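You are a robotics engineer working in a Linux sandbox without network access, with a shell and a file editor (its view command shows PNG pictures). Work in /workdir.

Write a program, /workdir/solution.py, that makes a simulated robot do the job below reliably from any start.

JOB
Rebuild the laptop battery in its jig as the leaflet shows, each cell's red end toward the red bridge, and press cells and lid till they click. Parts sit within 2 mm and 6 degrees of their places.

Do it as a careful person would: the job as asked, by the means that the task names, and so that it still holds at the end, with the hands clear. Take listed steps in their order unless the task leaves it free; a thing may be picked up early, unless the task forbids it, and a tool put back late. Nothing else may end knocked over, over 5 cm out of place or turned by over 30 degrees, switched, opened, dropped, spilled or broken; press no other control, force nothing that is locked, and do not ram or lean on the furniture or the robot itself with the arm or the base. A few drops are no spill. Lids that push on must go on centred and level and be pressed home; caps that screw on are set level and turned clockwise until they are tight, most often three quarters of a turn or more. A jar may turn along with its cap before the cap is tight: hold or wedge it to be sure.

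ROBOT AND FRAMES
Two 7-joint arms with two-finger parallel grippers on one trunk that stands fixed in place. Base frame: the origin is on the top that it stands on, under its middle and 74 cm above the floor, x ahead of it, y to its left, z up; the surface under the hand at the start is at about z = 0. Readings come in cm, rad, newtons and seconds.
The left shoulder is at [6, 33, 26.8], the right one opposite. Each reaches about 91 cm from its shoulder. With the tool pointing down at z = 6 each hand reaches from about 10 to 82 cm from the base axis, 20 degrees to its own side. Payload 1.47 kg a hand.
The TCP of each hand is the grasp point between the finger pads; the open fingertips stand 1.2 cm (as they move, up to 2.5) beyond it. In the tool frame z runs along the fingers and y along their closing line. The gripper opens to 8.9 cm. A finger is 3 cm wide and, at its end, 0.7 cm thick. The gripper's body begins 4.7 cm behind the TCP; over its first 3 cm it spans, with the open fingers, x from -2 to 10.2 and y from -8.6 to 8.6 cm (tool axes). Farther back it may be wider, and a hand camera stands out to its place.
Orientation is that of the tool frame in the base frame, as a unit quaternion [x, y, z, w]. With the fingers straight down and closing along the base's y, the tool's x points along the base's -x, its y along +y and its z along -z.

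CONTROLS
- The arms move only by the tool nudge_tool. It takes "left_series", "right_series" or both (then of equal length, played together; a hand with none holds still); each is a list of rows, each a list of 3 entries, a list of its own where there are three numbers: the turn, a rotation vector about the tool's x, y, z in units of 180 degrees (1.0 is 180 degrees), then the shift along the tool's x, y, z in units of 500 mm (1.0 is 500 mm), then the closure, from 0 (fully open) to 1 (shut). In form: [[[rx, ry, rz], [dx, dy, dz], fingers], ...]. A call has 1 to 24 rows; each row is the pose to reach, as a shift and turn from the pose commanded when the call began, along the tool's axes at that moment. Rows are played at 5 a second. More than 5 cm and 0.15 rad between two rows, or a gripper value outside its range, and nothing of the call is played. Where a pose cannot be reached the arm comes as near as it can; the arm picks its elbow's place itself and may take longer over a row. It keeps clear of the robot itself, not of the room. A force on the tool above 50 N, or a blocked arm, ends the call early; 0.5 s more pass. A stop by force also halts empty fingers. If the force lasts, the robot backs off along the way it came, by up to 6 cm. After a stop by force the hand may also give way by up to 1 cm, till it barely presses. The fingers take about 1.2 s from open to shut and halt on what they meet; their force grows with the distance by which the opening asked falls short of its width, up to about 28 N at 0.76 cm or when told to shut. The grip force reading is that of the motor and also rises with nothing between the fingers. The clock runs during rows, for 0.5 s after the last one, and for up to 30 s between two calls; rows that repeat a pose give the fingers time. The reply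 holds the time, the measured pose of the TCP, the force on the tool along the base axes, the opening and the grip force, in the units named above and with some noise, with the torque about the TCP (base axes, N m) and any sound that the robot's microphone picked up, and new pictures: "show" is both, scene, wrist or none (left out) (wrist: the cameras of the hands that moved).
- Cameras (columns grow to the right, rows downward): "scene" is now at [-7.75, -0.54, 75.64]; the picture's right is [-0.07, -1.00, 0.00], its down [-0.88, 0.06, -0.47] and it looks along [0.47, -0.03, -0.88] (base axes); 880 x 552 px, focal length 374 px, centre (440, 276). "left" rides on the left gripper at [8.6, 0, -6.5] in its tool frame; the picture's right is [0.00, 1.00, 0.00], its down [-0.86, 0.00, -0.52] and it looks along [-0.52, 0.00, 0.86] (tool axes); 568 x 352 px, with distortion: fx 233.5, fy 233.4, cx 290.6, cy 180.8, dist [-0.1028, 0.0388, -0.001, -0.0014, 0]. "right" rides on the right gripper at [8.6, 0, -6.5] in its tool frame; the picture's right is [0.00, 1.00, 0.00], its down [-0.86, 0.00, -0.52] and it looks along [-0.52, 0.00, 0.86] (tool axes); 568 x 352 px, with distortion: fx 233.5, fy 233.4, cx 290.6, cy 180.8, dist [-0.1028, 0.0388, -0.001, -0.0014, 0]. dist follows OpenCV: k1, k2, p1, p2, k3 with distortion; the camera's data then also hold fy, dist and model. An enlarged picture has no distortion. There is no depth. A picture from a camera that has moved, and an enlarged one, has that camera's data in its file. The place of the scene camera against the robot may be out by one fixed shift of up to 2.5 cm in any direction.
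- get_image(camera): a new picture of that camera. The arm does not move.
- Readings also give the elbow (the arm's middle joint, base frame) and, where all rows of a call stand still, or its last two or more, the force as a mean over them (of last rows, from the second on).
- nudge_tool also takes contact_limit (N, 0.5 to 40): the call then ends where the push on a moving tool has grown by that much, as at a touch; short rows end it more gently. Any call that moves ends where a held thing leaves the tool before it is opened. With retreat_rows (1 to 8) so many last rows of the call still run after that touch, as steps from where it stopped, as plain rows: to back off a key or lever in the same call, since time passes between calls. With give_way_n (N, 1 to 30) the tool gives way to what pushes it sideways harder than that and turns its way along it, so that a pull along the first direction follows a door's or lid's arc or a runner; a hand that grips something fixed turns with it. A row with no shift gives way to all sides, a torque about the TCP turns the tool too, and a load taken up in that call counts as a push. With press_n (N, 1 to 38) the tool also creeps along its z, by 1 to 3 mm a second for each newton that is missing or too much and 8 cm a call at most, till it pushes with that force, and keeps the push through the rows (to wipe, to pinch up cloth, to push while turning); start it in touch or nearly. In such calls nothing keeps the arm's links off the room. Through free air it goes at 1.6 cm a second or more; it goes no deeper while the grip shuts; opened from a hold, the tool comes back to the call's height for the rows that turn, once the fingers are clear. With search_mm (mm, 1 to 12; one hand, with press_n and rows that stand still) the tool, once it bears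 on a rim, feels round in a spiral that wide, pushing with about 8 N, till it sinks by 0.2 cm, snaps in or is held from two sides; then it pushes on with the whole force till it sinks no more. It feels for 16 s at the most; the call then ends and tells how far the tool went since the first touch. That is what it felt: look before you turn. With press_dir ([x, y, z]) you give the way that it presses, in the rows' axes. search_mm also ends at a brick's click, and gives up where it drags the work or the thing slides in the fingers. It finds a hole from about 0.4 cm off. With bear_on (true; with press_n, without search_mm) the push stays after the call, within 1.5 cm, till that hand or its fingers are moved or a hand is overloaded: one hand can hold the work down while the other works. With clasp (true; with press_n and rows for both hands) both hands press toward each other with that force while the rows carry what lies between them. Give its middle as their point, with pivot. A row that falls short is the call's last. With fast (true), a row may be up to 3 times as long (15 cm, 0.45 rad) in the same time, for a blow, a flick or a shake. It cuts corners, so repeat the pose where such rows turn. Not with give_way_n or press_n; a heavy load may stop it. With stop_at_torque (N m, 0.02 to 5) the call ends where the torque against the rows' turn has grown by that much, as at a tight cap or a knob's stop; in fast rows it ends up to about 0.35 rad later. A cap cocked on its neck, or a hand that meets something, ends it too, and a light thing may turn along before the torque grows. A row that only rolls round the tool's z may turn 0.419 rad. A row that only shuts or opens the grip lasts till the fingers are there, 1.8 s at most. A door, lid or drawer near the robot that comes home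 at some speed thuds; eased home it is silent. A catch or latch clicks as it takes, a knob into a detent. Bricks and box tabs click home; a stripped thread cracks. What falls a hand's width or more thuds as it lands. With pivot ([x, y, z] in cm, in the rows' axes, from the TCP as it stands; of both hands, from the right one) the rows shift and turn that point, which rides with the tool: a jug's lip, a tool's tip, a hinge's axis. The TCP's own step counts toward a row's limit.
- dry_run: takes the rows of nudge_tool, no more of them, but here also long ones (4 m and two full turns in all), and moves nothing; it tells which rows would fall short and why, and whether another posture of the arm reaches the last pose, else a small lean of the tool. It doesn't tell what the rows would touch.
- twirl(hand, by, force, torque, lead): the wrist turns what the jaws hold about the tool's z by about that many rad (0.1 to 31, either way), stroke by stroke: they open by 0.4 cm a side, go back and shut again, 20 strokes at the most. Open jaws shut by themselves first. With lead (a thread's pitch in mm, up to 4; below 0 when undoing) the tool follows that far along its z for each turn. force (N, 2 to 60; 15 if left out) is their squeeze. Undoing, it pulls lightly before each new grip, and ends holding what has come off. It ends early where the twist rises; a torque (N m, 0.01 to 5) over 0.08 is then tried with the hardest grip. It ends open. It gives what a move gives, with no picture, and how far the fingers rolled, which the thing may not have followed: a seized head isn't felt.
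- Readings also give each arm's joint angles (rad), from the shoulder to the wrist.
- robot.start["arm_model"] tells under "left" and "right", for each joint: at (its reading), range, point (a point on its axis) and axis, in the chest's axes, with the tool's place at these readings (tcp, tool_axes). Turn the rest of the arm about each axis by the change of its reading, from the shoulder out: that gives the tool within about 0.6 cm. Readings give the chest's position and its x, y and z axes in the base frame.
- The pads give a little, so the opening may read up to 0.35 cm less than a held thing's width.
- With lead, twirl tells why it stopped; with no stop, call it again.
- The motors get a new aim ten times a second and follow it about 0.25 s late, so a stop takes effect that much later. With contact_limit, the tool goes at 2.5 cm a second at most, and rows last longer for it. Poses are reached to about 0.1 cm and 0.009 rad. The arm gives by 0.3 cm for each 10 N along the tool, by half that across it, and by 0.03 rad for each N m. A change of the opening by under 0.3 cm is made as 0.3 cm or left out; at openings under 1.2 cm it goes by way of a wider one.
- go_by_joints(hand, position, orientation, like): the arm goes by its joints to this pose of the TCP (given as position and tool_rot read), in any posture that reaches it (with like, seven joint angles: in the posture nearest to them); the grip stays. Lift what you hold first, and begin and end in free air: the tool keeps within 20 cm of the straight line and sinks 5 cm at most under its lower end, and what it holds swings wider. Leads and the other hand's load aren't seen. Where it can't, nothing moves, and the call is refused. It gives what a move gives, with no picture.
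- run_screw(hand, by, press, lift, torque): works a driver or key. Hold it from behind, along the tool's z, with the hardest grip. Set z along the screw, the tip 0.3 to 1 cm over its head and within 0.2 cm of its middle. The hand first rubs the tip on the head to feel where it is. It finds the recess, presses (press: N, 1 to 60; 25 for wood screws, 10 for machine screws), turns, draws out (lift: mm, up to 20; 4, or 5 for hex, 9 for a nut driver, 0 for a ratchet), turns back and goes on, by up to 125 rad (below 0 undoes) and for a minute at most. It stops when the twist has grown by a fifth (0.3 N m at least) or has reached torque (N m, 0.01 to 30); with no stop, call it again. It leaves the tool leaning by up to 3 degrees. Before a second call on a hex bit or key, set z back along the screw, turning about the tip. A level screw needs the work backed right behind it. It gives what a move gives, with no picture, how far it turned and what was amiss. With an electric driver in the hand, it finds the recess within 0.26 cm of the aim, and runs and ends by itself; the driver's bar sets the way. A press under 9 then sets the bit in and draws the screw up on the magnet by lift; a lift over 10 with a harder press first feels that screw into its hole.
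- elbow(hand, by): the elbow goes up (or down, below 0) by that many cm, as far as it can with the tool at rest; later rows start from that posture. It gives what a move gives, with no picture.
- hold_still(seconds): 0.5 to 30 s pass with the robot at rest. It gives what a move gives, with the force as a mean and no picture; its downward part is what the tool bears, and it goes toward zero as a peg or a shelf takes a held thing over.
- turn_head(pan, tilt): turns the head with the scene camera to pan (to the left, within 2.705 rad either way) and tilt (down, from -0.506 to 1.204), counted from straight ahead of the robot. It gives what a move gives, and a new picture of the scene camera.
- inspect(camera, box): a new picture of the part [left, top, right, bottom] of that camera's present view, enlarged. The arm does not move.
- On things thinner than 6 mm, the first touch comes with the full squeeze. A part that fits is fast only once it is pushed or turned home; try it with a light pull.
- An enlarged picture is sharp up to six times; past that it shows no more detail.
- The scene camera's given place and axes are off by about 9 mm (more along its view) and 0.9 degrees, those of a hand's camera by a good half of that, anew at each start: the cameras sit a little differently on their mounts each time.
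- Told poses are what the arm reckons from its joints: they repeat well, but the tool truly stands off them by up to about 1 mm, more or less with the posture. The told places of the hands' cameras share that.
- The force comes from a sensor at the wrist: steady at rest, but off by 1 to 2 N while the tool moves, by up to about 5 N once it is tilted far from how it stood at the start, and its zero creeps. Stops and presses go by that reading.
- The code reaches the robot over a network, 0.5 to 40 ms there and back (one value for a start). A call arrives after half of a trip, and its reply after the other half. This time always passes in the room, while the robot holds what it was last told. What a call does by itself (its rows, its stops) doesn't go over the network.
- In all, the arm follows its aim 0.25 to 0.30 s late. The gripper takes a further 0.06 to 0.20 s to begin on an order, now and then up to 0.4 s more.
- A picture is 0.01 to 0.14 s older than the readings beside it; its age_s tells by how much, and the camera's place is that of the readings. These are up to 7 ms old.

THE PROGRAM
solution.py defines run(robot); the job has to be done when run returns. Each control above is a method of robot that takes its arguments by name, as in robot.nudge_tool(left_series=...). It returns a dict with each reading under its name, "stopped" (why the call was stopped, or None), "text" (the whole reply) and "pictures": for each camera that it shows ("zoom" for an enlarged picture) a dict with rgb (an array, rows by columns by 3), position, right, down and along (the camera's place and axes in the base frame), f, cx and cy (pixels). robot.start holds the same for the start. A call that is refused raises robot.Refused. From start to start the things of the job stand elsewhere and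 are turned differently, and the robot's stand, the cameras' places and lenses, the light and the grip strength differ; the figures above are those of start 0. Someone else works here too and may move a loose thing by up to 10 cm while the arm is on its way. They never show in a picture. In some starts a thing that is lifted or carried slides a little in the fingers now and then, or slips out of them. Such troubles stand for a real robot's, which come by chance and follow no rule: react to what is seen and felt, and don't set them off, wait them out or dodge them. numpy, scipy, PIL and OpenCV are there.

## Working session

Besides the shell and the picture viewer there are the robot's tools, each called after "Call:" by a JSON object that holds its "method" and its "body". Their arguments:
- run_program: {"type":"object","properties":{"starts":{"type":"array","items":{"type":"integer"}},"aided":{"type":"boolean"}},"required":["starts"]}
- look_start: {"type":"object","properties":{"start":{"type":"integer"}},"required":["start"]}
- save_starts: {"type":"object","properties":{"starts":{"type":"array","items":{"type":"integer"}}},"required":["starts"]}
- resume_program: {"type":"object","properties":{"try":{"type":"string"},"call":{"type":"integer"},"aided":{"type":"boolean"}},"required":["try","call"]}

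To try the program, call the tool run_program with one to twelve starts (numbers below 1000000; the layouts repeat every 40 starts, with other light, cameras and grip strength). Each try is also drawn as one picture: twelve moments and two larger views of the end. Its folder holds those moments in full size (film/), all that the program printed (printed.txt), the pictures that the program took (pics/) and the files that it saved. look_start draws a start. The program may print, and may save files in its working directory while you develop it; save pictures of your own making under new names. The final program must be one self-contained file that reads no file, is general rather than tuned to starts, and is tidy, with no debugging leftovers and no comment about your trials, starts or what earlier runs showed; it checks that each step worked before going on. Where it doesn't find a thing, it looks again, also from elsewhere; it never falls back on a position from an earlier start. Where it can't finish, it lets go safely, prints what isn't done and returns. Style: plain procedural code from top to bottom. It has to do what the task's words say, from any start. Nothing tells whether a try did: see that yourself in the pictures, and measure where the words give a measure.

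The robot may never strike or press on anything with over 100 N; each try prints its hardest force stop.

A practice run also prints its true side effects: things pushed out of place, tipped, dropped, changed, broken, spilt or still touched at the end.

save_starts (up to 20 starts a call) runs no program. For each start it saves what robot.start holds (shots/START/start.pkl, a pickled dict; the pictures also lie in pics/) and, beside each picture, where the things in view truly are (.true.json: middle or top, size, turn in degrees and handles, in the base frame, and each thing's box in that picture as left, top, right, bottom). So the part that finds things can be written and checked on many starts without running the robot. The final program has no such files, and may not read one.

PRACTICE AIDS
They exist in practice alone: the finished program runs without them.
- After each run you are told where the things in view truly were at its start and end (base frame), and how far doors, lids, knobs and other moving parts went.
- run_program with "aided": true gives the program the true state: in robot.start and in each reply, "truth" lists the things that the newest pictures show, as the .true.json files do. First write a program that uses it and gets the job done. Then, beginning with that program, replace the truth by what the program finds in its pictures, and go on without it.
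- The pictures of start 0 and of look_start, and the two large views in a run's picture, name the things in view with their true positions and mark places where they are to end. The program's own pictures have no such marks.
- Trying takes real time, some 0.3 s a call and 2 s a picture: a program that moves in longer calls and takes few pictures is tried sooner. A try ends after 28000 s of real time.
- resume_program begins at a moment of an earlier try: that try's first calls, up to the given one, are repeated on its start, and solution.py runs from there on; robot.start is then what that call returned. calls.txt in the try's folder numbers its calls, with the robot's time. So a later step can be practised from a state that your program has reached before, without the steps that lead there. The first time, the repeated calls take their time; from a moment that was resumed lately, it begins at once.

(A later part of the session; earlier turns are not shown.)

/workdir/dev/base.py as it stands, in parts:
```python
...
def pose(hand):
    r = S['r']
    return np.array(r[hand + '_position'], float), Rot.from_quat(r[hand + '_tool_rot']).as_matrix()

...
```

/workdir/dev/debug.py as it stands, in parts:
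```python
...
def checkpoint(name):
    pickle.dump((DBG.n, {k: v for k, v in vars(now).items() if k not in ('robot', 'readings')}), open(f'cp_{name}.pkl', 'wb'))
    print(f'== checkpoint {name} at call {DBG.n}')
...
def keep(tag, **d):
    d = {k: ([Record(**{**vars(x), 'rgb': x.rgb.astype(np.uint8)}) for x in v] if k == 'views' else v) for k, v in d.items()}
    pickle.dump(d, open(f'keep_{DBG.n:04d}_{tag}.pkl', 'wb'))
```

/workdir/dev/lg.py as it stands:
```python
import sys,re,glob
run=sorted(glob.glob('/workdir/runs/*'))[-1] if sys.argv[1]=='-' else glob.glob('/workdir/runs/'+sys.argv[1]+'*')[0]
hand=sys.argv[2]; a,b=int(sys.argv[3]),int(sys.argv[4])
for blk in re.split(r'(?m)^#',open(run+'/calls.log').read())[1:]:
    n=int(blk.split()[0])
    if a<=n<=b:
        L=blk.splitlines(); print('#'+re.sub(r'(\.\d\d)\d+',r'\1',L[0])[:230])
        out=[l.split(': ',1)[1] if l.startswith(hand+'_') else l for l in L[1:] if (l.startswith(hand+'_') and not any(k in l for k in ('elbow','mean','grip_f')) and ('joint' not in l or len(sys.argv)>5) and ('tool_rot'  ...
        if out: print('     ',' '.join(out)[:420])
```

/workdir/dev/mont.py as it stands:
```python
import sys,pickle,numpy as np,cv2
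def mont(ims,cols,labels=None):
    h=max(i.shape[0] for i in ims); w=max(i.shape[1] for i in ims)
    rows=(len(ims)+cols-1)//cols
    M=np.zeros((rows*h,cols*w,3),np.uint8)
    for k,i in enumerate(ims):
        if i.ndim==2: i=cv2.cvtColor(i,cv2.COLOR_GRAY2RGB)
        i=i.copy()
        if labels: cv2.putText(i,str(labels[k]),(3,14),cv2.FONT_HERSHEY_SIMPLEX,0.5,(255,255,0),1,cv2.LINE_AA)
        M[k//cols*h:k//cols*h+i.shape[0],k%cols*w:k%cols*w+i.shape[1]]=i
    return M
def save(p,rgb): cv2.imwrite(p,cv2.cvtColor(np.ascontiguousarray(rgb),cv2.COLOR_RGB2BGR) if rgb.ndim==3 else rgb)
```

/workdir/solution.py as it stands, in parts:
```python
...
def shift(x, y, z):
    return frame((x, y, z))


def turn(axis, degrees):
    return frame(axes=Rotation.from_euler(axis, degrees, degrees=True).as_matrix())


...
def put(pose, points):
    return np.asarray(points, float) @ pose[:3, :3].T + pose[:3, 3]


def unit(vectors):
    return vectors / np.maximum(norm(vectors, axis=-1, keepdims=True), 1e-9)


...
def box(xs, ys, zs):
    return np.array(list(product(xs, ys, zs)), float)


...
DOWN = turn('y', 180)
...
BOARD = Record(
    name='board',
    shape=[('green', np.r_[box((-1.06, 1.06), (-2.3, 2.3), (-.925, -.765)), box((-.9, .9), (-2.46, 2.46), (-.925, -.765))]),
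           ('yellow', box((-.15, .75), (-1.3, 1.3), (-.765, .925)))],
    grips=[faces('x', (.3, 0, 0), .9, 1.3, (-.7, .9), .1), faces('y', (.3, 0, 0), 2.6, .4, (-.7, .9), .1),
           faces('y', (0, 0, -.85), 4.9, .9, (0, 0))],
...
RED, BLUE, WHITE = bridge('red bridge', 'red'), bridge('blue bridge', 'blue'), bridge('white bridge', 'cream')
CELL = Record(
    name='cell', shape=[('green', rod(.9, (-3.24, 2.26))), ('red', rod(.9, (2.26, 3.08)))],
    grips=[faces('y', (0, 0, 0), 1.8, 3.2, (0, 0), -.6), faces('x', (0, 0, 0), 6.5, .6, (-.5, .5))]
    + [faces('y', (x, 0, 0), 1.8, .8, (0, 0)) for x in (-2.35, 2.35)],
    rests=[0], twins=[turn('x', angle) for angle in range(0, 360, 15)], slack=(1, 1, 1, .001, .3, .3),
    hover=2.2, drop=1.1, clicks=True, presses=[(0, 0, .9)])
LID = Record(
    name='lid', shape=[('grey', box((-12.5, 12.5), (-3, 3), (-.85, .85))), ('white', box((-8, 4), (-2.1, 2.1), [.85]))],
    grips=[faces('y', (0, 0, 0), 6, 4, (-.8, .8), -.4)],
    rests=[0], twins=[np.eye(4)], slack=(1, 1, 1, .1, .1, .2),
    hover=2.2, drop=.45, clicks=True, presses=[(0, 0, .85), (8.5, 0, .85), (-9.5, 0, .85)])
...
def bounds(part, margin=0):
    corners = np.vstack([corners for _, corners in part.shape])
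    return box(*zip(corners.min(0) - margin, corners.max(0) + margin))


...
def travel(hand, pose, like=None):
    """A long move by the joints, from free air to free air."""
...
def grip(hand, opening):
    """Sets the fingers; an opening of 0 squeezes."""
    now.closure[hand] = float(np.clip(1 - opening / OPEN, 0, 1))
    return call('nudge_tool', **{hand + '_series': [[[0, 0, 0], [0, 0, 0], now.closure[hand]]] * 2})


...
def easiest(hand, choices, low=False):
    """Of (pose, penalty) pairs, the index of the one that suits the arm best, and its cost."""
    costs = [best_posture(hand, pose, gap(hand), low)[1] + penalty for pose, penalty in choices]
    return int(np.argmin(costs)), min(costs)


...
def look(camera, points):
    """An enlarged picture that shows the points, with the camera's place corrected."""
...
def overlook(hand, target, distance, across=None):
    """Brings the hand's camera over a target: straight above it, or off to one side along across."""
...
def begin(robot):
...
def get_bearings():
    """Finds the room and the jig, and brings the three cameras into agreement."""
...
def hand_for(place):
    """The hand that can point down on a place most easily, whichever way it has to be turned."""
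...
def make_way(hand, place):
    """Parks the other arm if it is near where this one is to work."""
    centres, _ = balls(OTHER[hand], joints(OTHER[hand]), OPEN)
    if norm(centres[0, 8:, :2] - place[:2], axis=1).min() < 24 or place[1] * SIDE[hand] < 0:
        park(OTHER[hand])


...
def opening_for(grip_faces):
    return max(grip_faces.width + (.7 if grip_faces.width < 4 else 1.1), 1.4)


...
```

View /workdir/view/a.png

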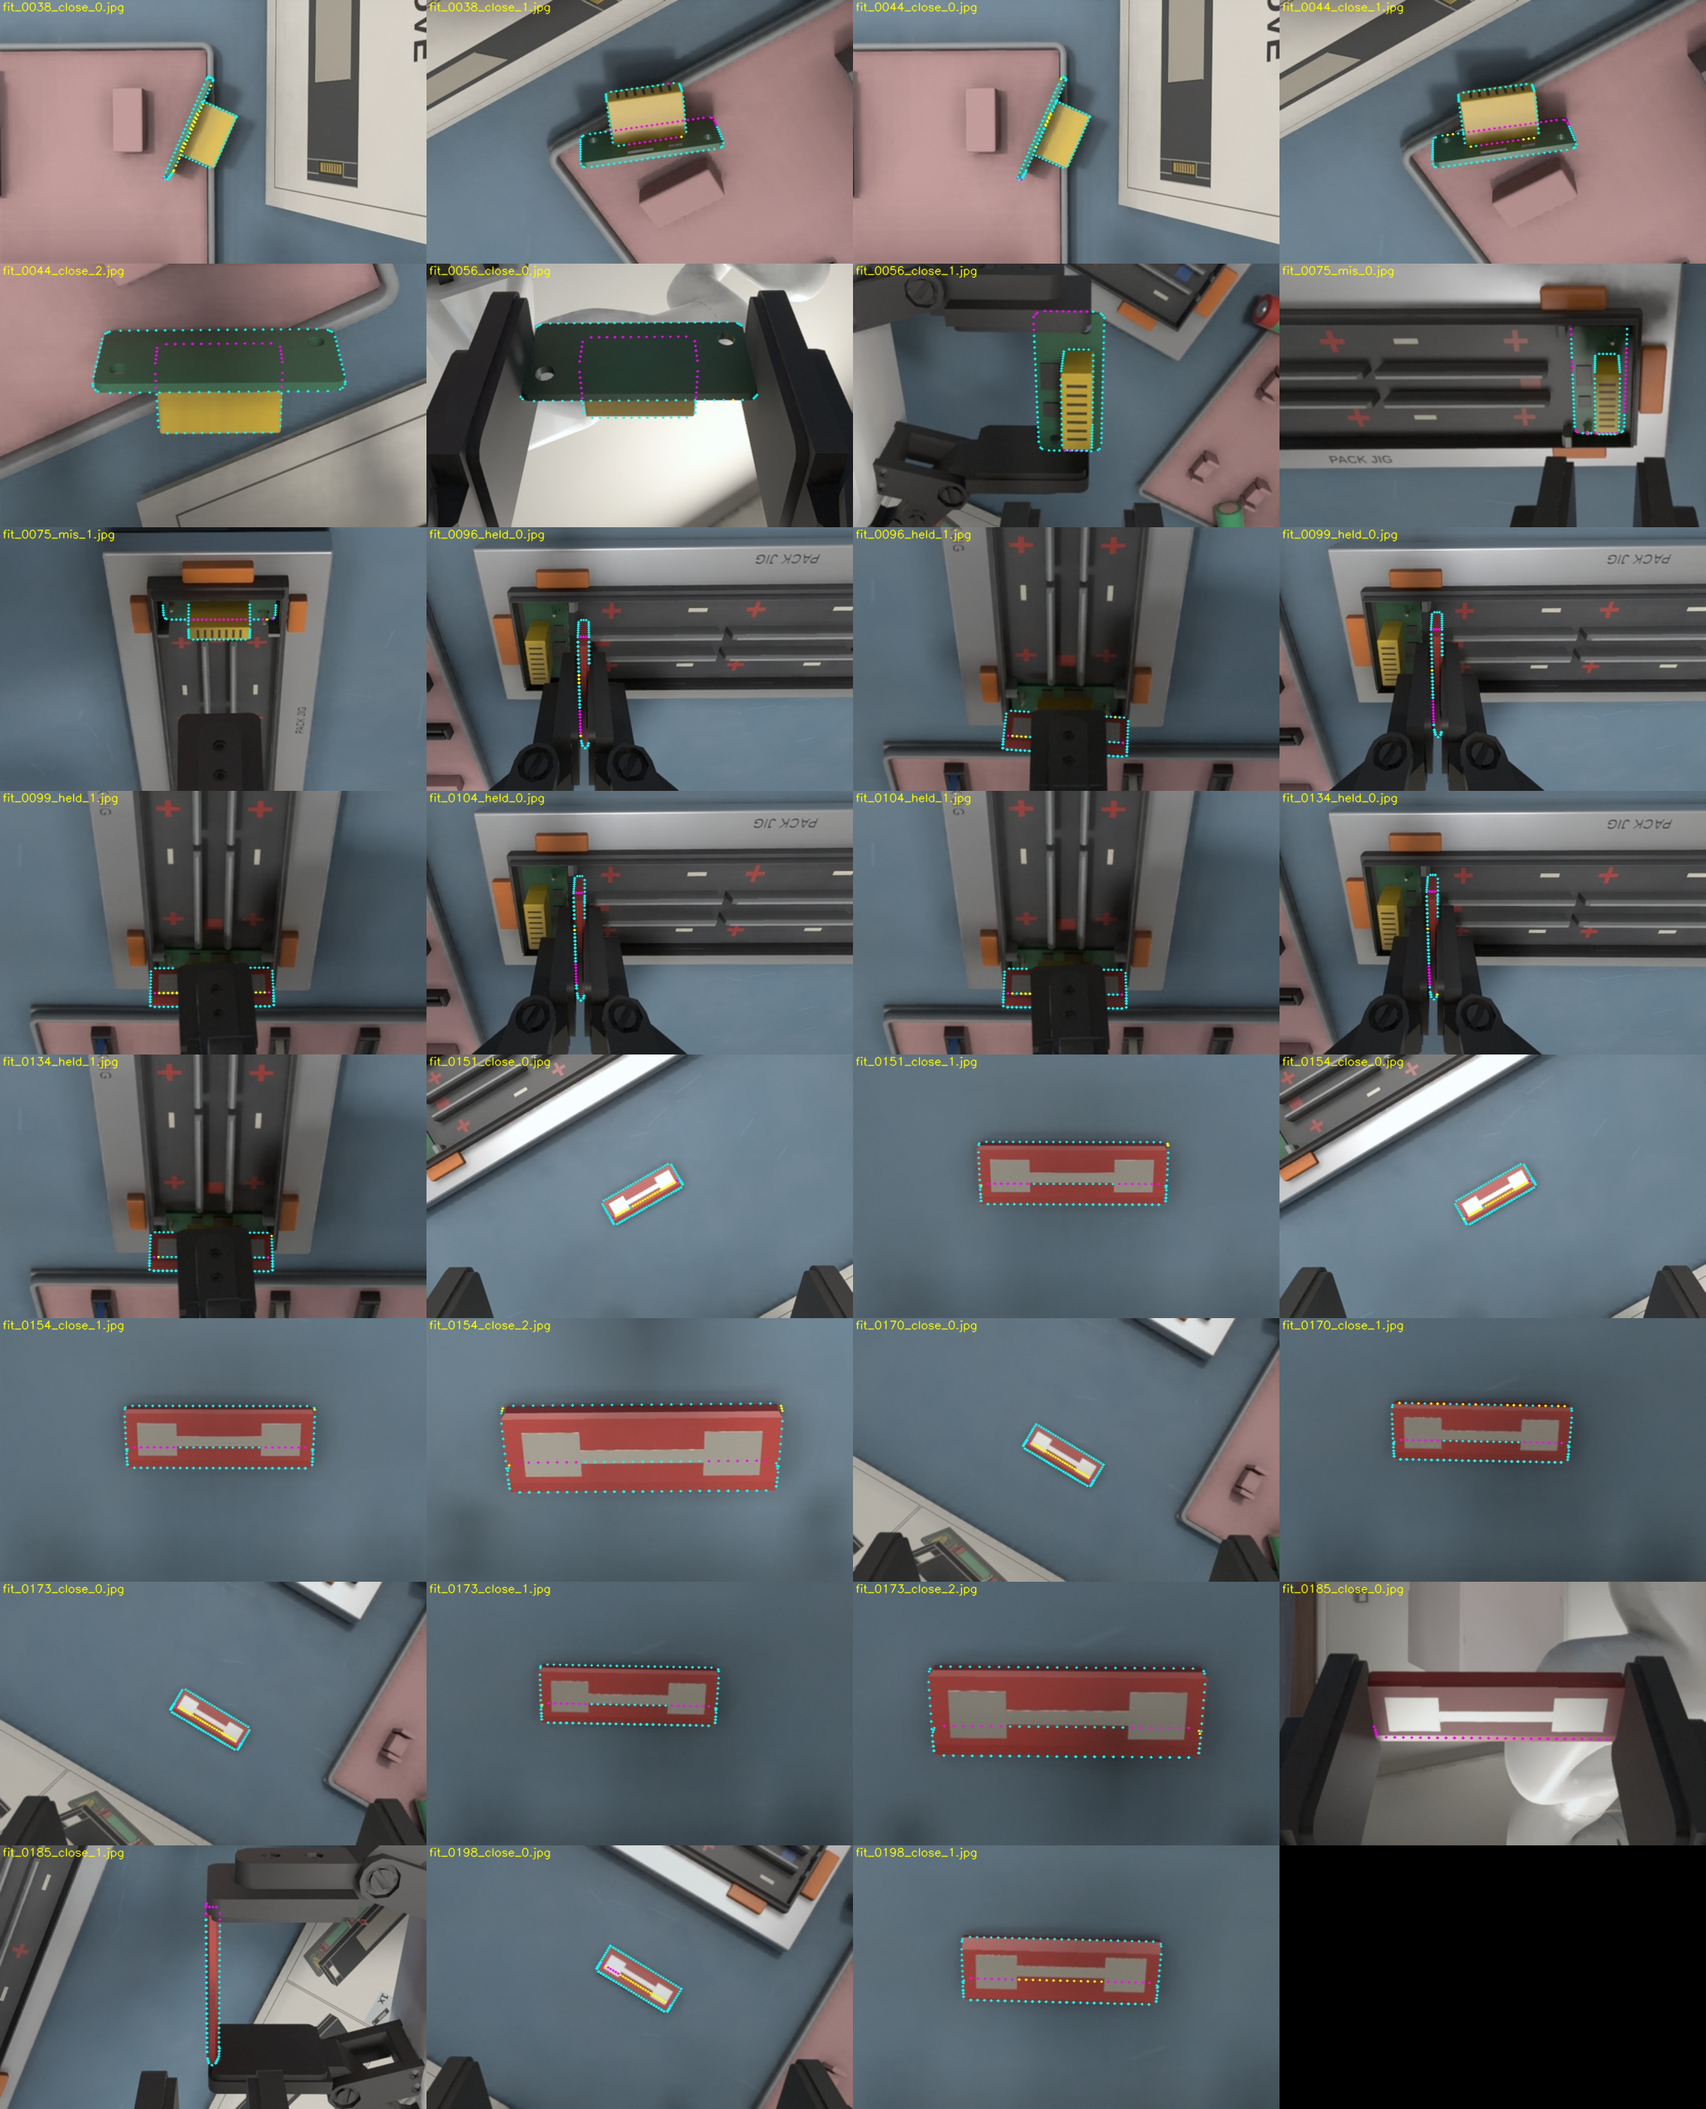

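```bash
cd /workdir && python3 dev/lg.py 015_start19 right 97 111 j | cut -c1-330 | tail -22; python3 dev/lg.py 015_start19 left 104 105 j | cut -c1-330;  python3 dev/lg.py 015_start2 left 371 373 j | cut -c1-330; python3 dev/lg.py 015_start2 right 372 372 j | cut -c1-330; python3 - <<'EOF'
exec(open('/workdir/dev/off.py').read())
import glob
fs=sorted(glob.glob('runs/015_start2/fit_0084_close*'))+sorted(glob.glob('runs/015_start2/fit_0471_mis*'))+sorted(glob.glob('runs/015_start4/fit_012[45]_spot*'))[:1]+sorted(glob.glob('runs/015_start19/fit_0128_close*'))+sorted(glob.glob('runs/015_start19/fit_0372_close*'))[-1:]+sorted(glob.glob('runs/015_start4/fit_0543_mis*'))+sorted(glob.glob('runs/015_start4/fit_0491_spot*'))
save('view/a.png',mont([cv2.imread(f)[...,::-1] for f in fs],3,[f[9:] for f in fs]))
EOF
```

```text
#101 nudge_tool {'left_series': array([0., 0., 0., 0., 0., 0., 1.])}
      [33.07, -31.01, 29.96] [0.706, 0.708, -0.001, -0.001] [-0.3, -0.1, -0.3] [0.01, -0.03, -0.01] 1.41 [0.075, -0.721, -0.002, 2.447, 0.0, 1.419, -1.501]
#102 nudge_tool {'left_series': array([-0.   ,  0.   ,  0.   , -0.02 ,  0.04, -1.99,  1.   ])}
      [33.07, -31.01, 29.96] [0.706, 0.708, -0.001, -0.001] [-0.3, 0.0, -0.3] [-0.01, -0.04, 0.0] 1.41 [0.075, -0.721, -0.002, 2.447, 0.0, 1.419, -1.499]
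#103 nudge_tool {'left_series': array([-0.   ,  0.   ,  0.   , -0.03 ,  0.06, -5.99,  1.   ])}
      [33.07, -31.01, 29.96] [0.706, 0.708, -0.001, -0.001] [-0.3, 0.0, -0.3] [-0.01, -0.03, -0.01] 1.41 [0.075, -0.721, -0.002, 2.447, 0.0, 1.419, -1.499]
#104 nudge_tool {'right_series': array([0., 0., 0., 0., 0., 0., 0.])}
      [33.05, -31.01, 30.0] [0.706, 0.708, -0.001, -0.001] [-0.2, -0.1, -0.2] [0.01, -0.01, -0.01] 8.89 [0.075, -0.723, -0.002, 2.445, 0.0, 1.421, -1.499]
#105 go_by_joints {'hand': 'right', 'position': [33.98, -31.56, 30.82], 'like': [0.05, -0.68, -0.00, 2.40, 0.0, 1.42, -1.49], 'orientation': [0.71, 0.69, -0.00, -0.00]}
      [34.0, -31.56, 30.85] [0.714, 0.7, -0.001, -0.001] [-0.8, 0.1, -0.5] [-0.01, -0.1, 0.0] 8.89 [0.065, -0.686, -0.01, 2.402, -0.005, 1.429, -1.492]
#106 go_by_joints {'hand': 'right', 'position': [33.91, -22.49, 27.55], 'like': [0.16, -0.62, -0.03, 2.47, 0.30, 1.32, 1.36], 'orientation': [0.78, -0.60, -0.12, -0.09]}
      [33.96, -22.47, 27.54] [0.783, -0.602, -0.119, -0.097] [0.1, 0.0, 0.6] [-0.02, 0.02, 0.0] 8.89 [0.136, -0.62, -0.007, 2.477, 0.312, 1.33, 1.358]
#107 go_by_joints {'hand': 'right', 'position': [35.54, -28.59, 30.25], 'like': [0.05, -0.60, -0.00, 2.37, 0.12, 1.40, 1.35], 'orientation': [0.78, -0.61, -0.04, -0.03]}
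      [35.65, -28.59, 30.32] [0.786, -0.615, -0.048, -0.039] [-0.1, 0.1, 0.0] [-0.02, -0.01, 0.0] 8.89 [0.056, -0.604, -0.003, 2.367, 0.122, 1.403, 1.36]
#108 go_by_joints {'hand': 'right', 'position': [35.17, -26.79, 29.41], 'like': [0.09, -0.61, -0.01, 2.40, 0.17, 1.37, 1.36], 'orientation': [0.78, -0.61, -0.06, -0.05]}
      [35.18, -26.75, 29.4] [0.785, -0.613, -0.069, -0.057] [-0.2, 0.1, 0.0] [-0.01, -0.01, 0.0] 8.89 [0.073, -0.613, -0.002, 2.402, 0.18, 1.381, 1.363]
#109 go_by_joints {'hand': 'right', 'position': [49.49, -28.96, 40.43], 'like': [0.52, -0.22, -0.28, 1.79, -0.24, 1.46, 1.36], 'orientation': [0.84, -0.52, 0.10, 0.03]}
      [49.46, -28.94, 40.49] [0.846, -0.522, 0.101, 0.032] [-0.4, -0.3, -0.9] [0.02, -0.07, 0.01] 8.89 [0.48, -0.222, -0.244, 1.796, -0.243, 1.464, 1.358]
#110 go_by_joints {'hand': 'right', 'position': [49.49, -28.96, 40.43], 'like': [0.52, -0.22, -0.28, 1.79, -0.24, 1.46, 1.36], 'orientation': [0.84, -0.52, 0.10, 0.03]}
      [49.45, -28.94, 40.48] [0.844, -0.525, 0.1, 0.032] [-0.5, -0.4, -1.1] [0.05, -0.09, 0.02] 8.89 [0.48, -0.22, -0.244, 1.794, -0.243, 1.466, 1.367]
#111 go_by_joints {'hand': 'right', 'position': [35.43, -61.15, 44.48], 'like': [-0.22, -0.45, -0.37, 1.90, -0.23, 1.39, 1.36], 'orientation': [-0.55, 0.81, -0.13, 0.01]}
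      [35.56, -61.04, 44.44] [-0.56, 0.816, -0.139, 0.018] [-0.7, -0.1, -1.4] [-0.03, -0.13, 0.02] 8.89 [-0.246, -0.45, -0.351, 1.904, -0.223, 1.391, 1.361]
#104 nudge_tool {'right_series': array([0., 0., 0., 0., 0., 0., 0.])}
      [20.03, -26.97, 11.94] [0.729, -0.684, -0.011, 0.004] [0.0, 0.2, -0.3] [-0.02, -0.01, 0.01] 0.42 [0.81, 0.737, 0.717, 1.489, -0.49, 1.117, 0.112]
#105 go_by_joints {'hand': 'right', 'position': [33.98, -31.56, 30.82], 'like': [0.05, -0.68, -0.00, 2.40, 0.0, 1.42, -1.49], 'orientation': [0.71, 0.69, -0.00, -0.00]}
      [20.02, -26.97, 11.93] [0.729, -0.684, -0.011, 0.004] [0.0, 0.2, -0.4] [-0.02, -0.01, 0.01] 0.42 [0.81, 0.737, 0.717, 1.489, -0.49, 1.117, 0.112]
#371 go_by_joints {'hand': 'right', 'position': [26.29, 1.22, 20.67], 'like': [0.87, 0.12, 0.09, 1.93, 0.11, 1.50, -0.18], 'orientation': [0.82, 0.51, -0.21, 0.02]}
      [45.68, 18.93, 25.85] [0.846, 0.487, -0.188, 0.109] [0.2, 0.1, 0.2] [0.01, 0.03, -0.01] 8.88 [-0.084, -0.068, 0.204, 2.047, 0.424, 1.363, 1.033]
#372 go_by_joints {'hand': 'right', 'position': [11.28, -12.14, 36.39], 'like': [0.53, -0.28, 0.10, 2.17, 0.58, 2.23, -0.18], 'orientation': [0.76, 0.37, -0.50, -0.16]}
      [45.67, 18.93, 25.85] [0.846, 0.487, -0.188, 0.108] [0.3, 0.0, 0.1] [0.01, 0.05, -0.02] 8.88 [-0.084, -0.068, 0.204, 2.047, 0.424, 1.363, 1.033]
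#373 go_by_joints {'hand': 'right', 'position': [30.53, -4.29, 32.33], 'like': [0.72, -0.07, 0.14, 1.81, -0.00, 1.71, -0.18], 'orientation': [0.85, 0.49, -0.14, 0.05]}
      [45.68, 18.98, 25.85] [0.846, 0.487, -0.188, 0.109] [0.2, 0.0, 0.2] [0.02, 0.02, -0.01] 8.88 [-0.086, -0.068, 0.202, 2.047, 0.424, 1.363, 1.031]
#372 go_by_joints {'hand': 'right', 'position': [11.28, -12.14, 36.39], 'like': [0.53, -0.28, 0.10, 2.17, 0.58, 2.23, -0.18], 'orientation': [0.76, 0.37, -0.50, -0.16]}
      [11.28, -12.15, 36.46] [0.761, 0.38, -0.5, -0.162] [0.6, -1.7, 0.9] [0.15, -0.18, -0.24] 1.8 [0.539, -0.288, 0.106, 2.173, 0.583, 2.236, -0.185]
```

View /workdir/view/a.png

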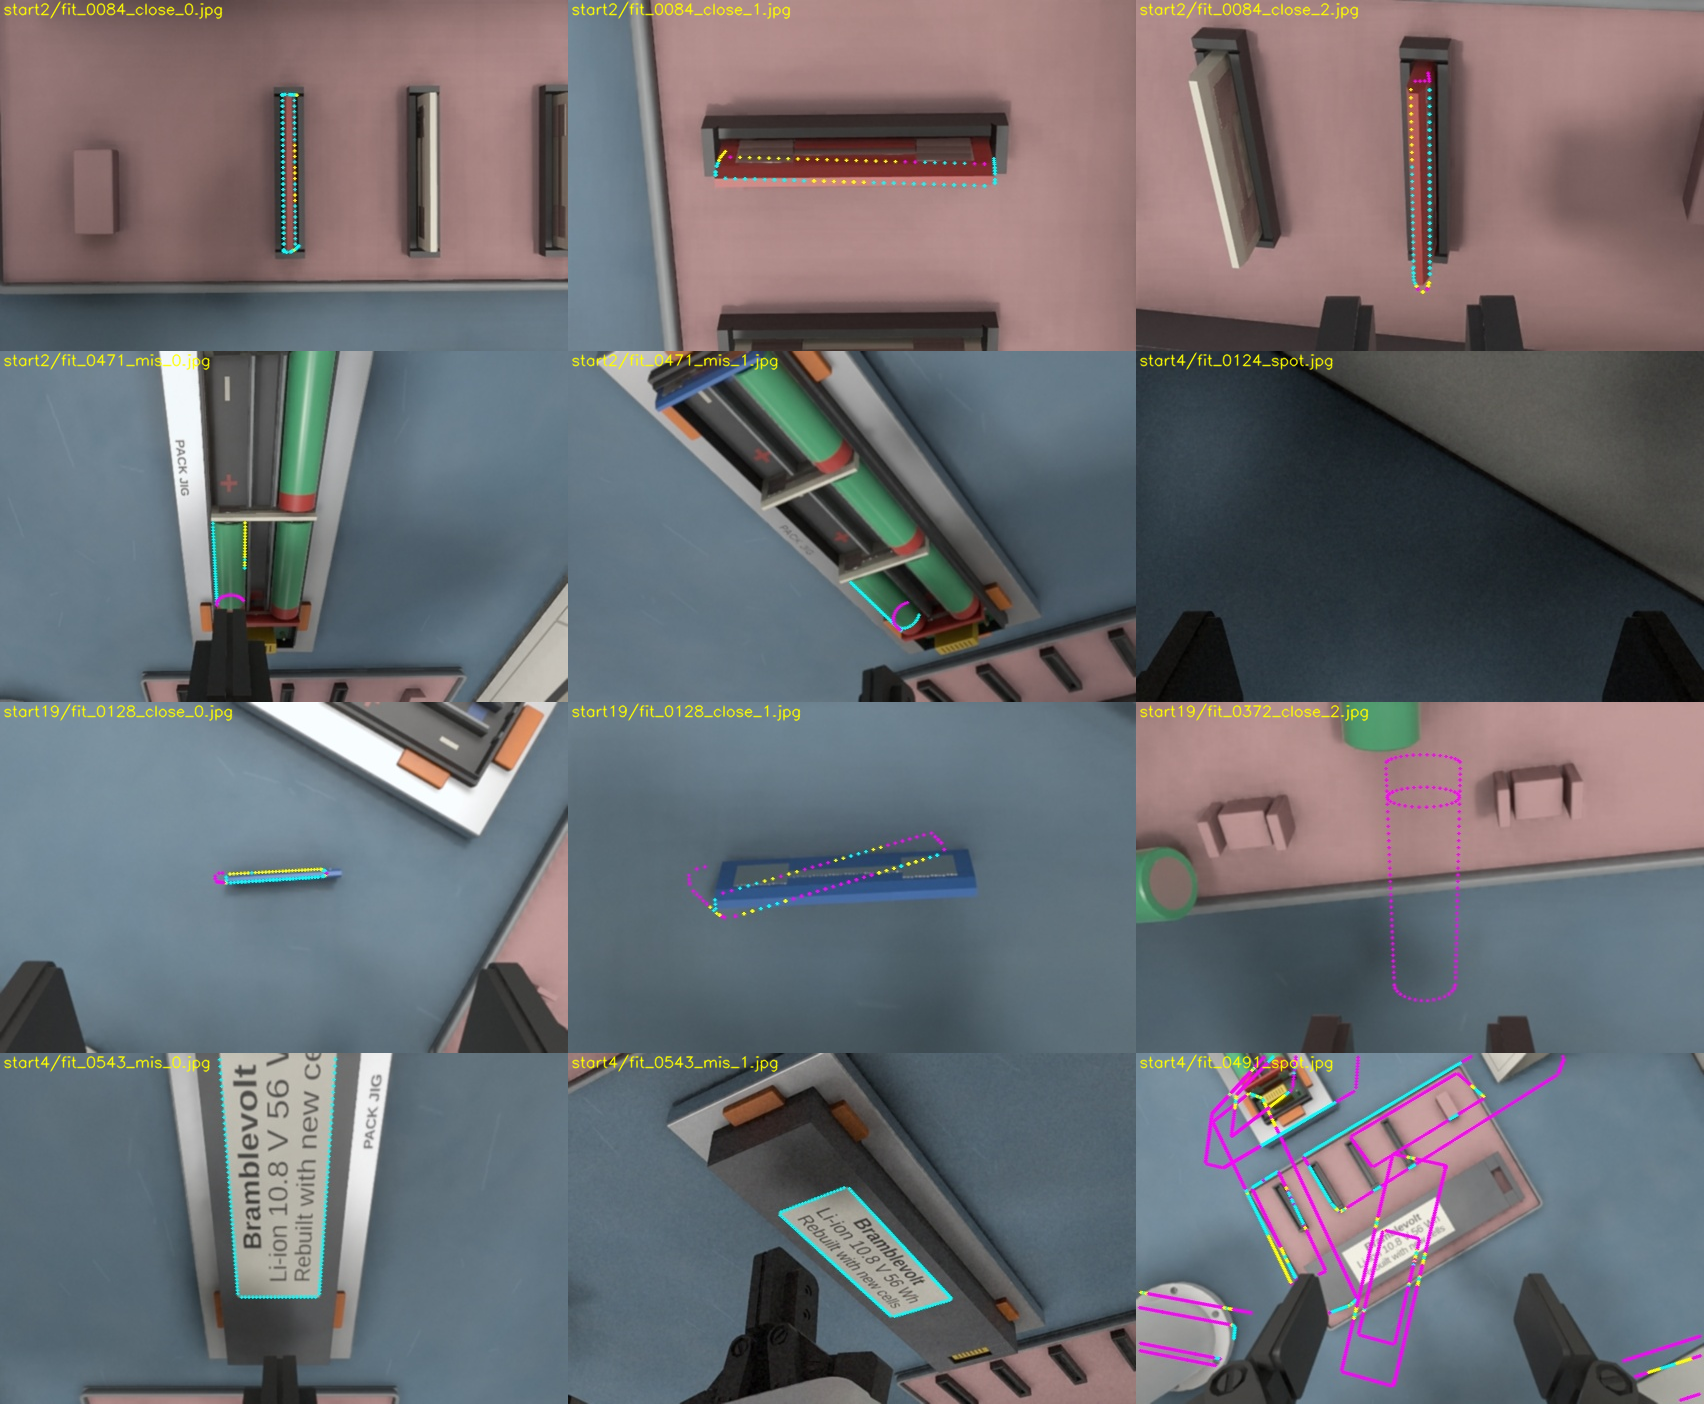

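```bash
cd /workdir && ls -l --time-style=full-iso runs/015_start*/calls.log runs/015_start*/cp_0.pkl | cut -c30-; cat > dev/x5.py <<'EOF'
def run(robot):
    begin(robot)
    T = robot.start['truth']; T = T['things'] if isinstance(T, dict) else T
    get_bearings(); checkpoint('0')
    keep('survey', views=[look('scene', box(xs, ys, [0])) for xs in ((2, 36), (27, 62)) for ys in ((-56, 4), (-4, 56))], truth=T)
    names = {'protection board': BOARD, 'red contact bridge': RED, 'blue contact bridge': BLUE, 'white contact bridge': WHITE, 'battery lid': LID, 'round cell': CELL}
    for name, part in names.items():
        for t in [t for t in T if t['name'] == name][:3 if part is CELL else 1]:
            try:
                place = np.r_[np.array(t['centre'][:2]) + np.random.uniform(-1, 1, 2), 1.5]; pose = shift(*t['centre']) @ turn('z', t['yaw'])
                distance, margin = (30, 14) if part is LID else (23, 6)
                hand = hand_for(place); make_way(hand, place); overlook(hand, place, distance)
                views = [look(hand, place + box((-margin, margin), (-margin, margin), [0]))]
                axis = 0 if part in (CELL, LID) else 1
                overlook(hand, place, distance, unit(pose[:2, axis][::-1] * (1, -1)))
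                views.append(look(hand, put(pose, bounds(part, 2))))
                ch = [(pose @ turn('z', 90 * axis + f) @ DOWN @ shift(0, 0, -8.8), 0) for f in (0, 180)]
                grip(hand, opening_for(part.grips[0])); travel(hand, ch[easiest(hand, ch)[0]][0])
                views.append(look(hand, put(pose, bounds(part, 1))))
                keep('data', views=views, part=part.name, truth=t, hand=hand)
            except Trouble as e: print(name, e)
EOF
cat src/*.py dev/debug.py dev/x5.py > solution.py
```

```text
39 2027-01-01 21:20:11.159539639 +0000 runs/015_start19/calls.log
11 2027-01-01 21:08:43.314903534 +0000 runs/015_start19/cp_0.pkl
87 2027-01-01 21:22:20.621208797 +0000 runs/015_start2/calls.log
11 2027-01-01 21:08:44.475989075 +0000 runs/015_start2/cp_0.pkl
94 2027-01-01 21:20:19.919753084 +0000 runs/015_start4/calls.log
11 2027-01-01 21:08:45.372978546 +0000 runs/015_start4/cp_0.pkl
```

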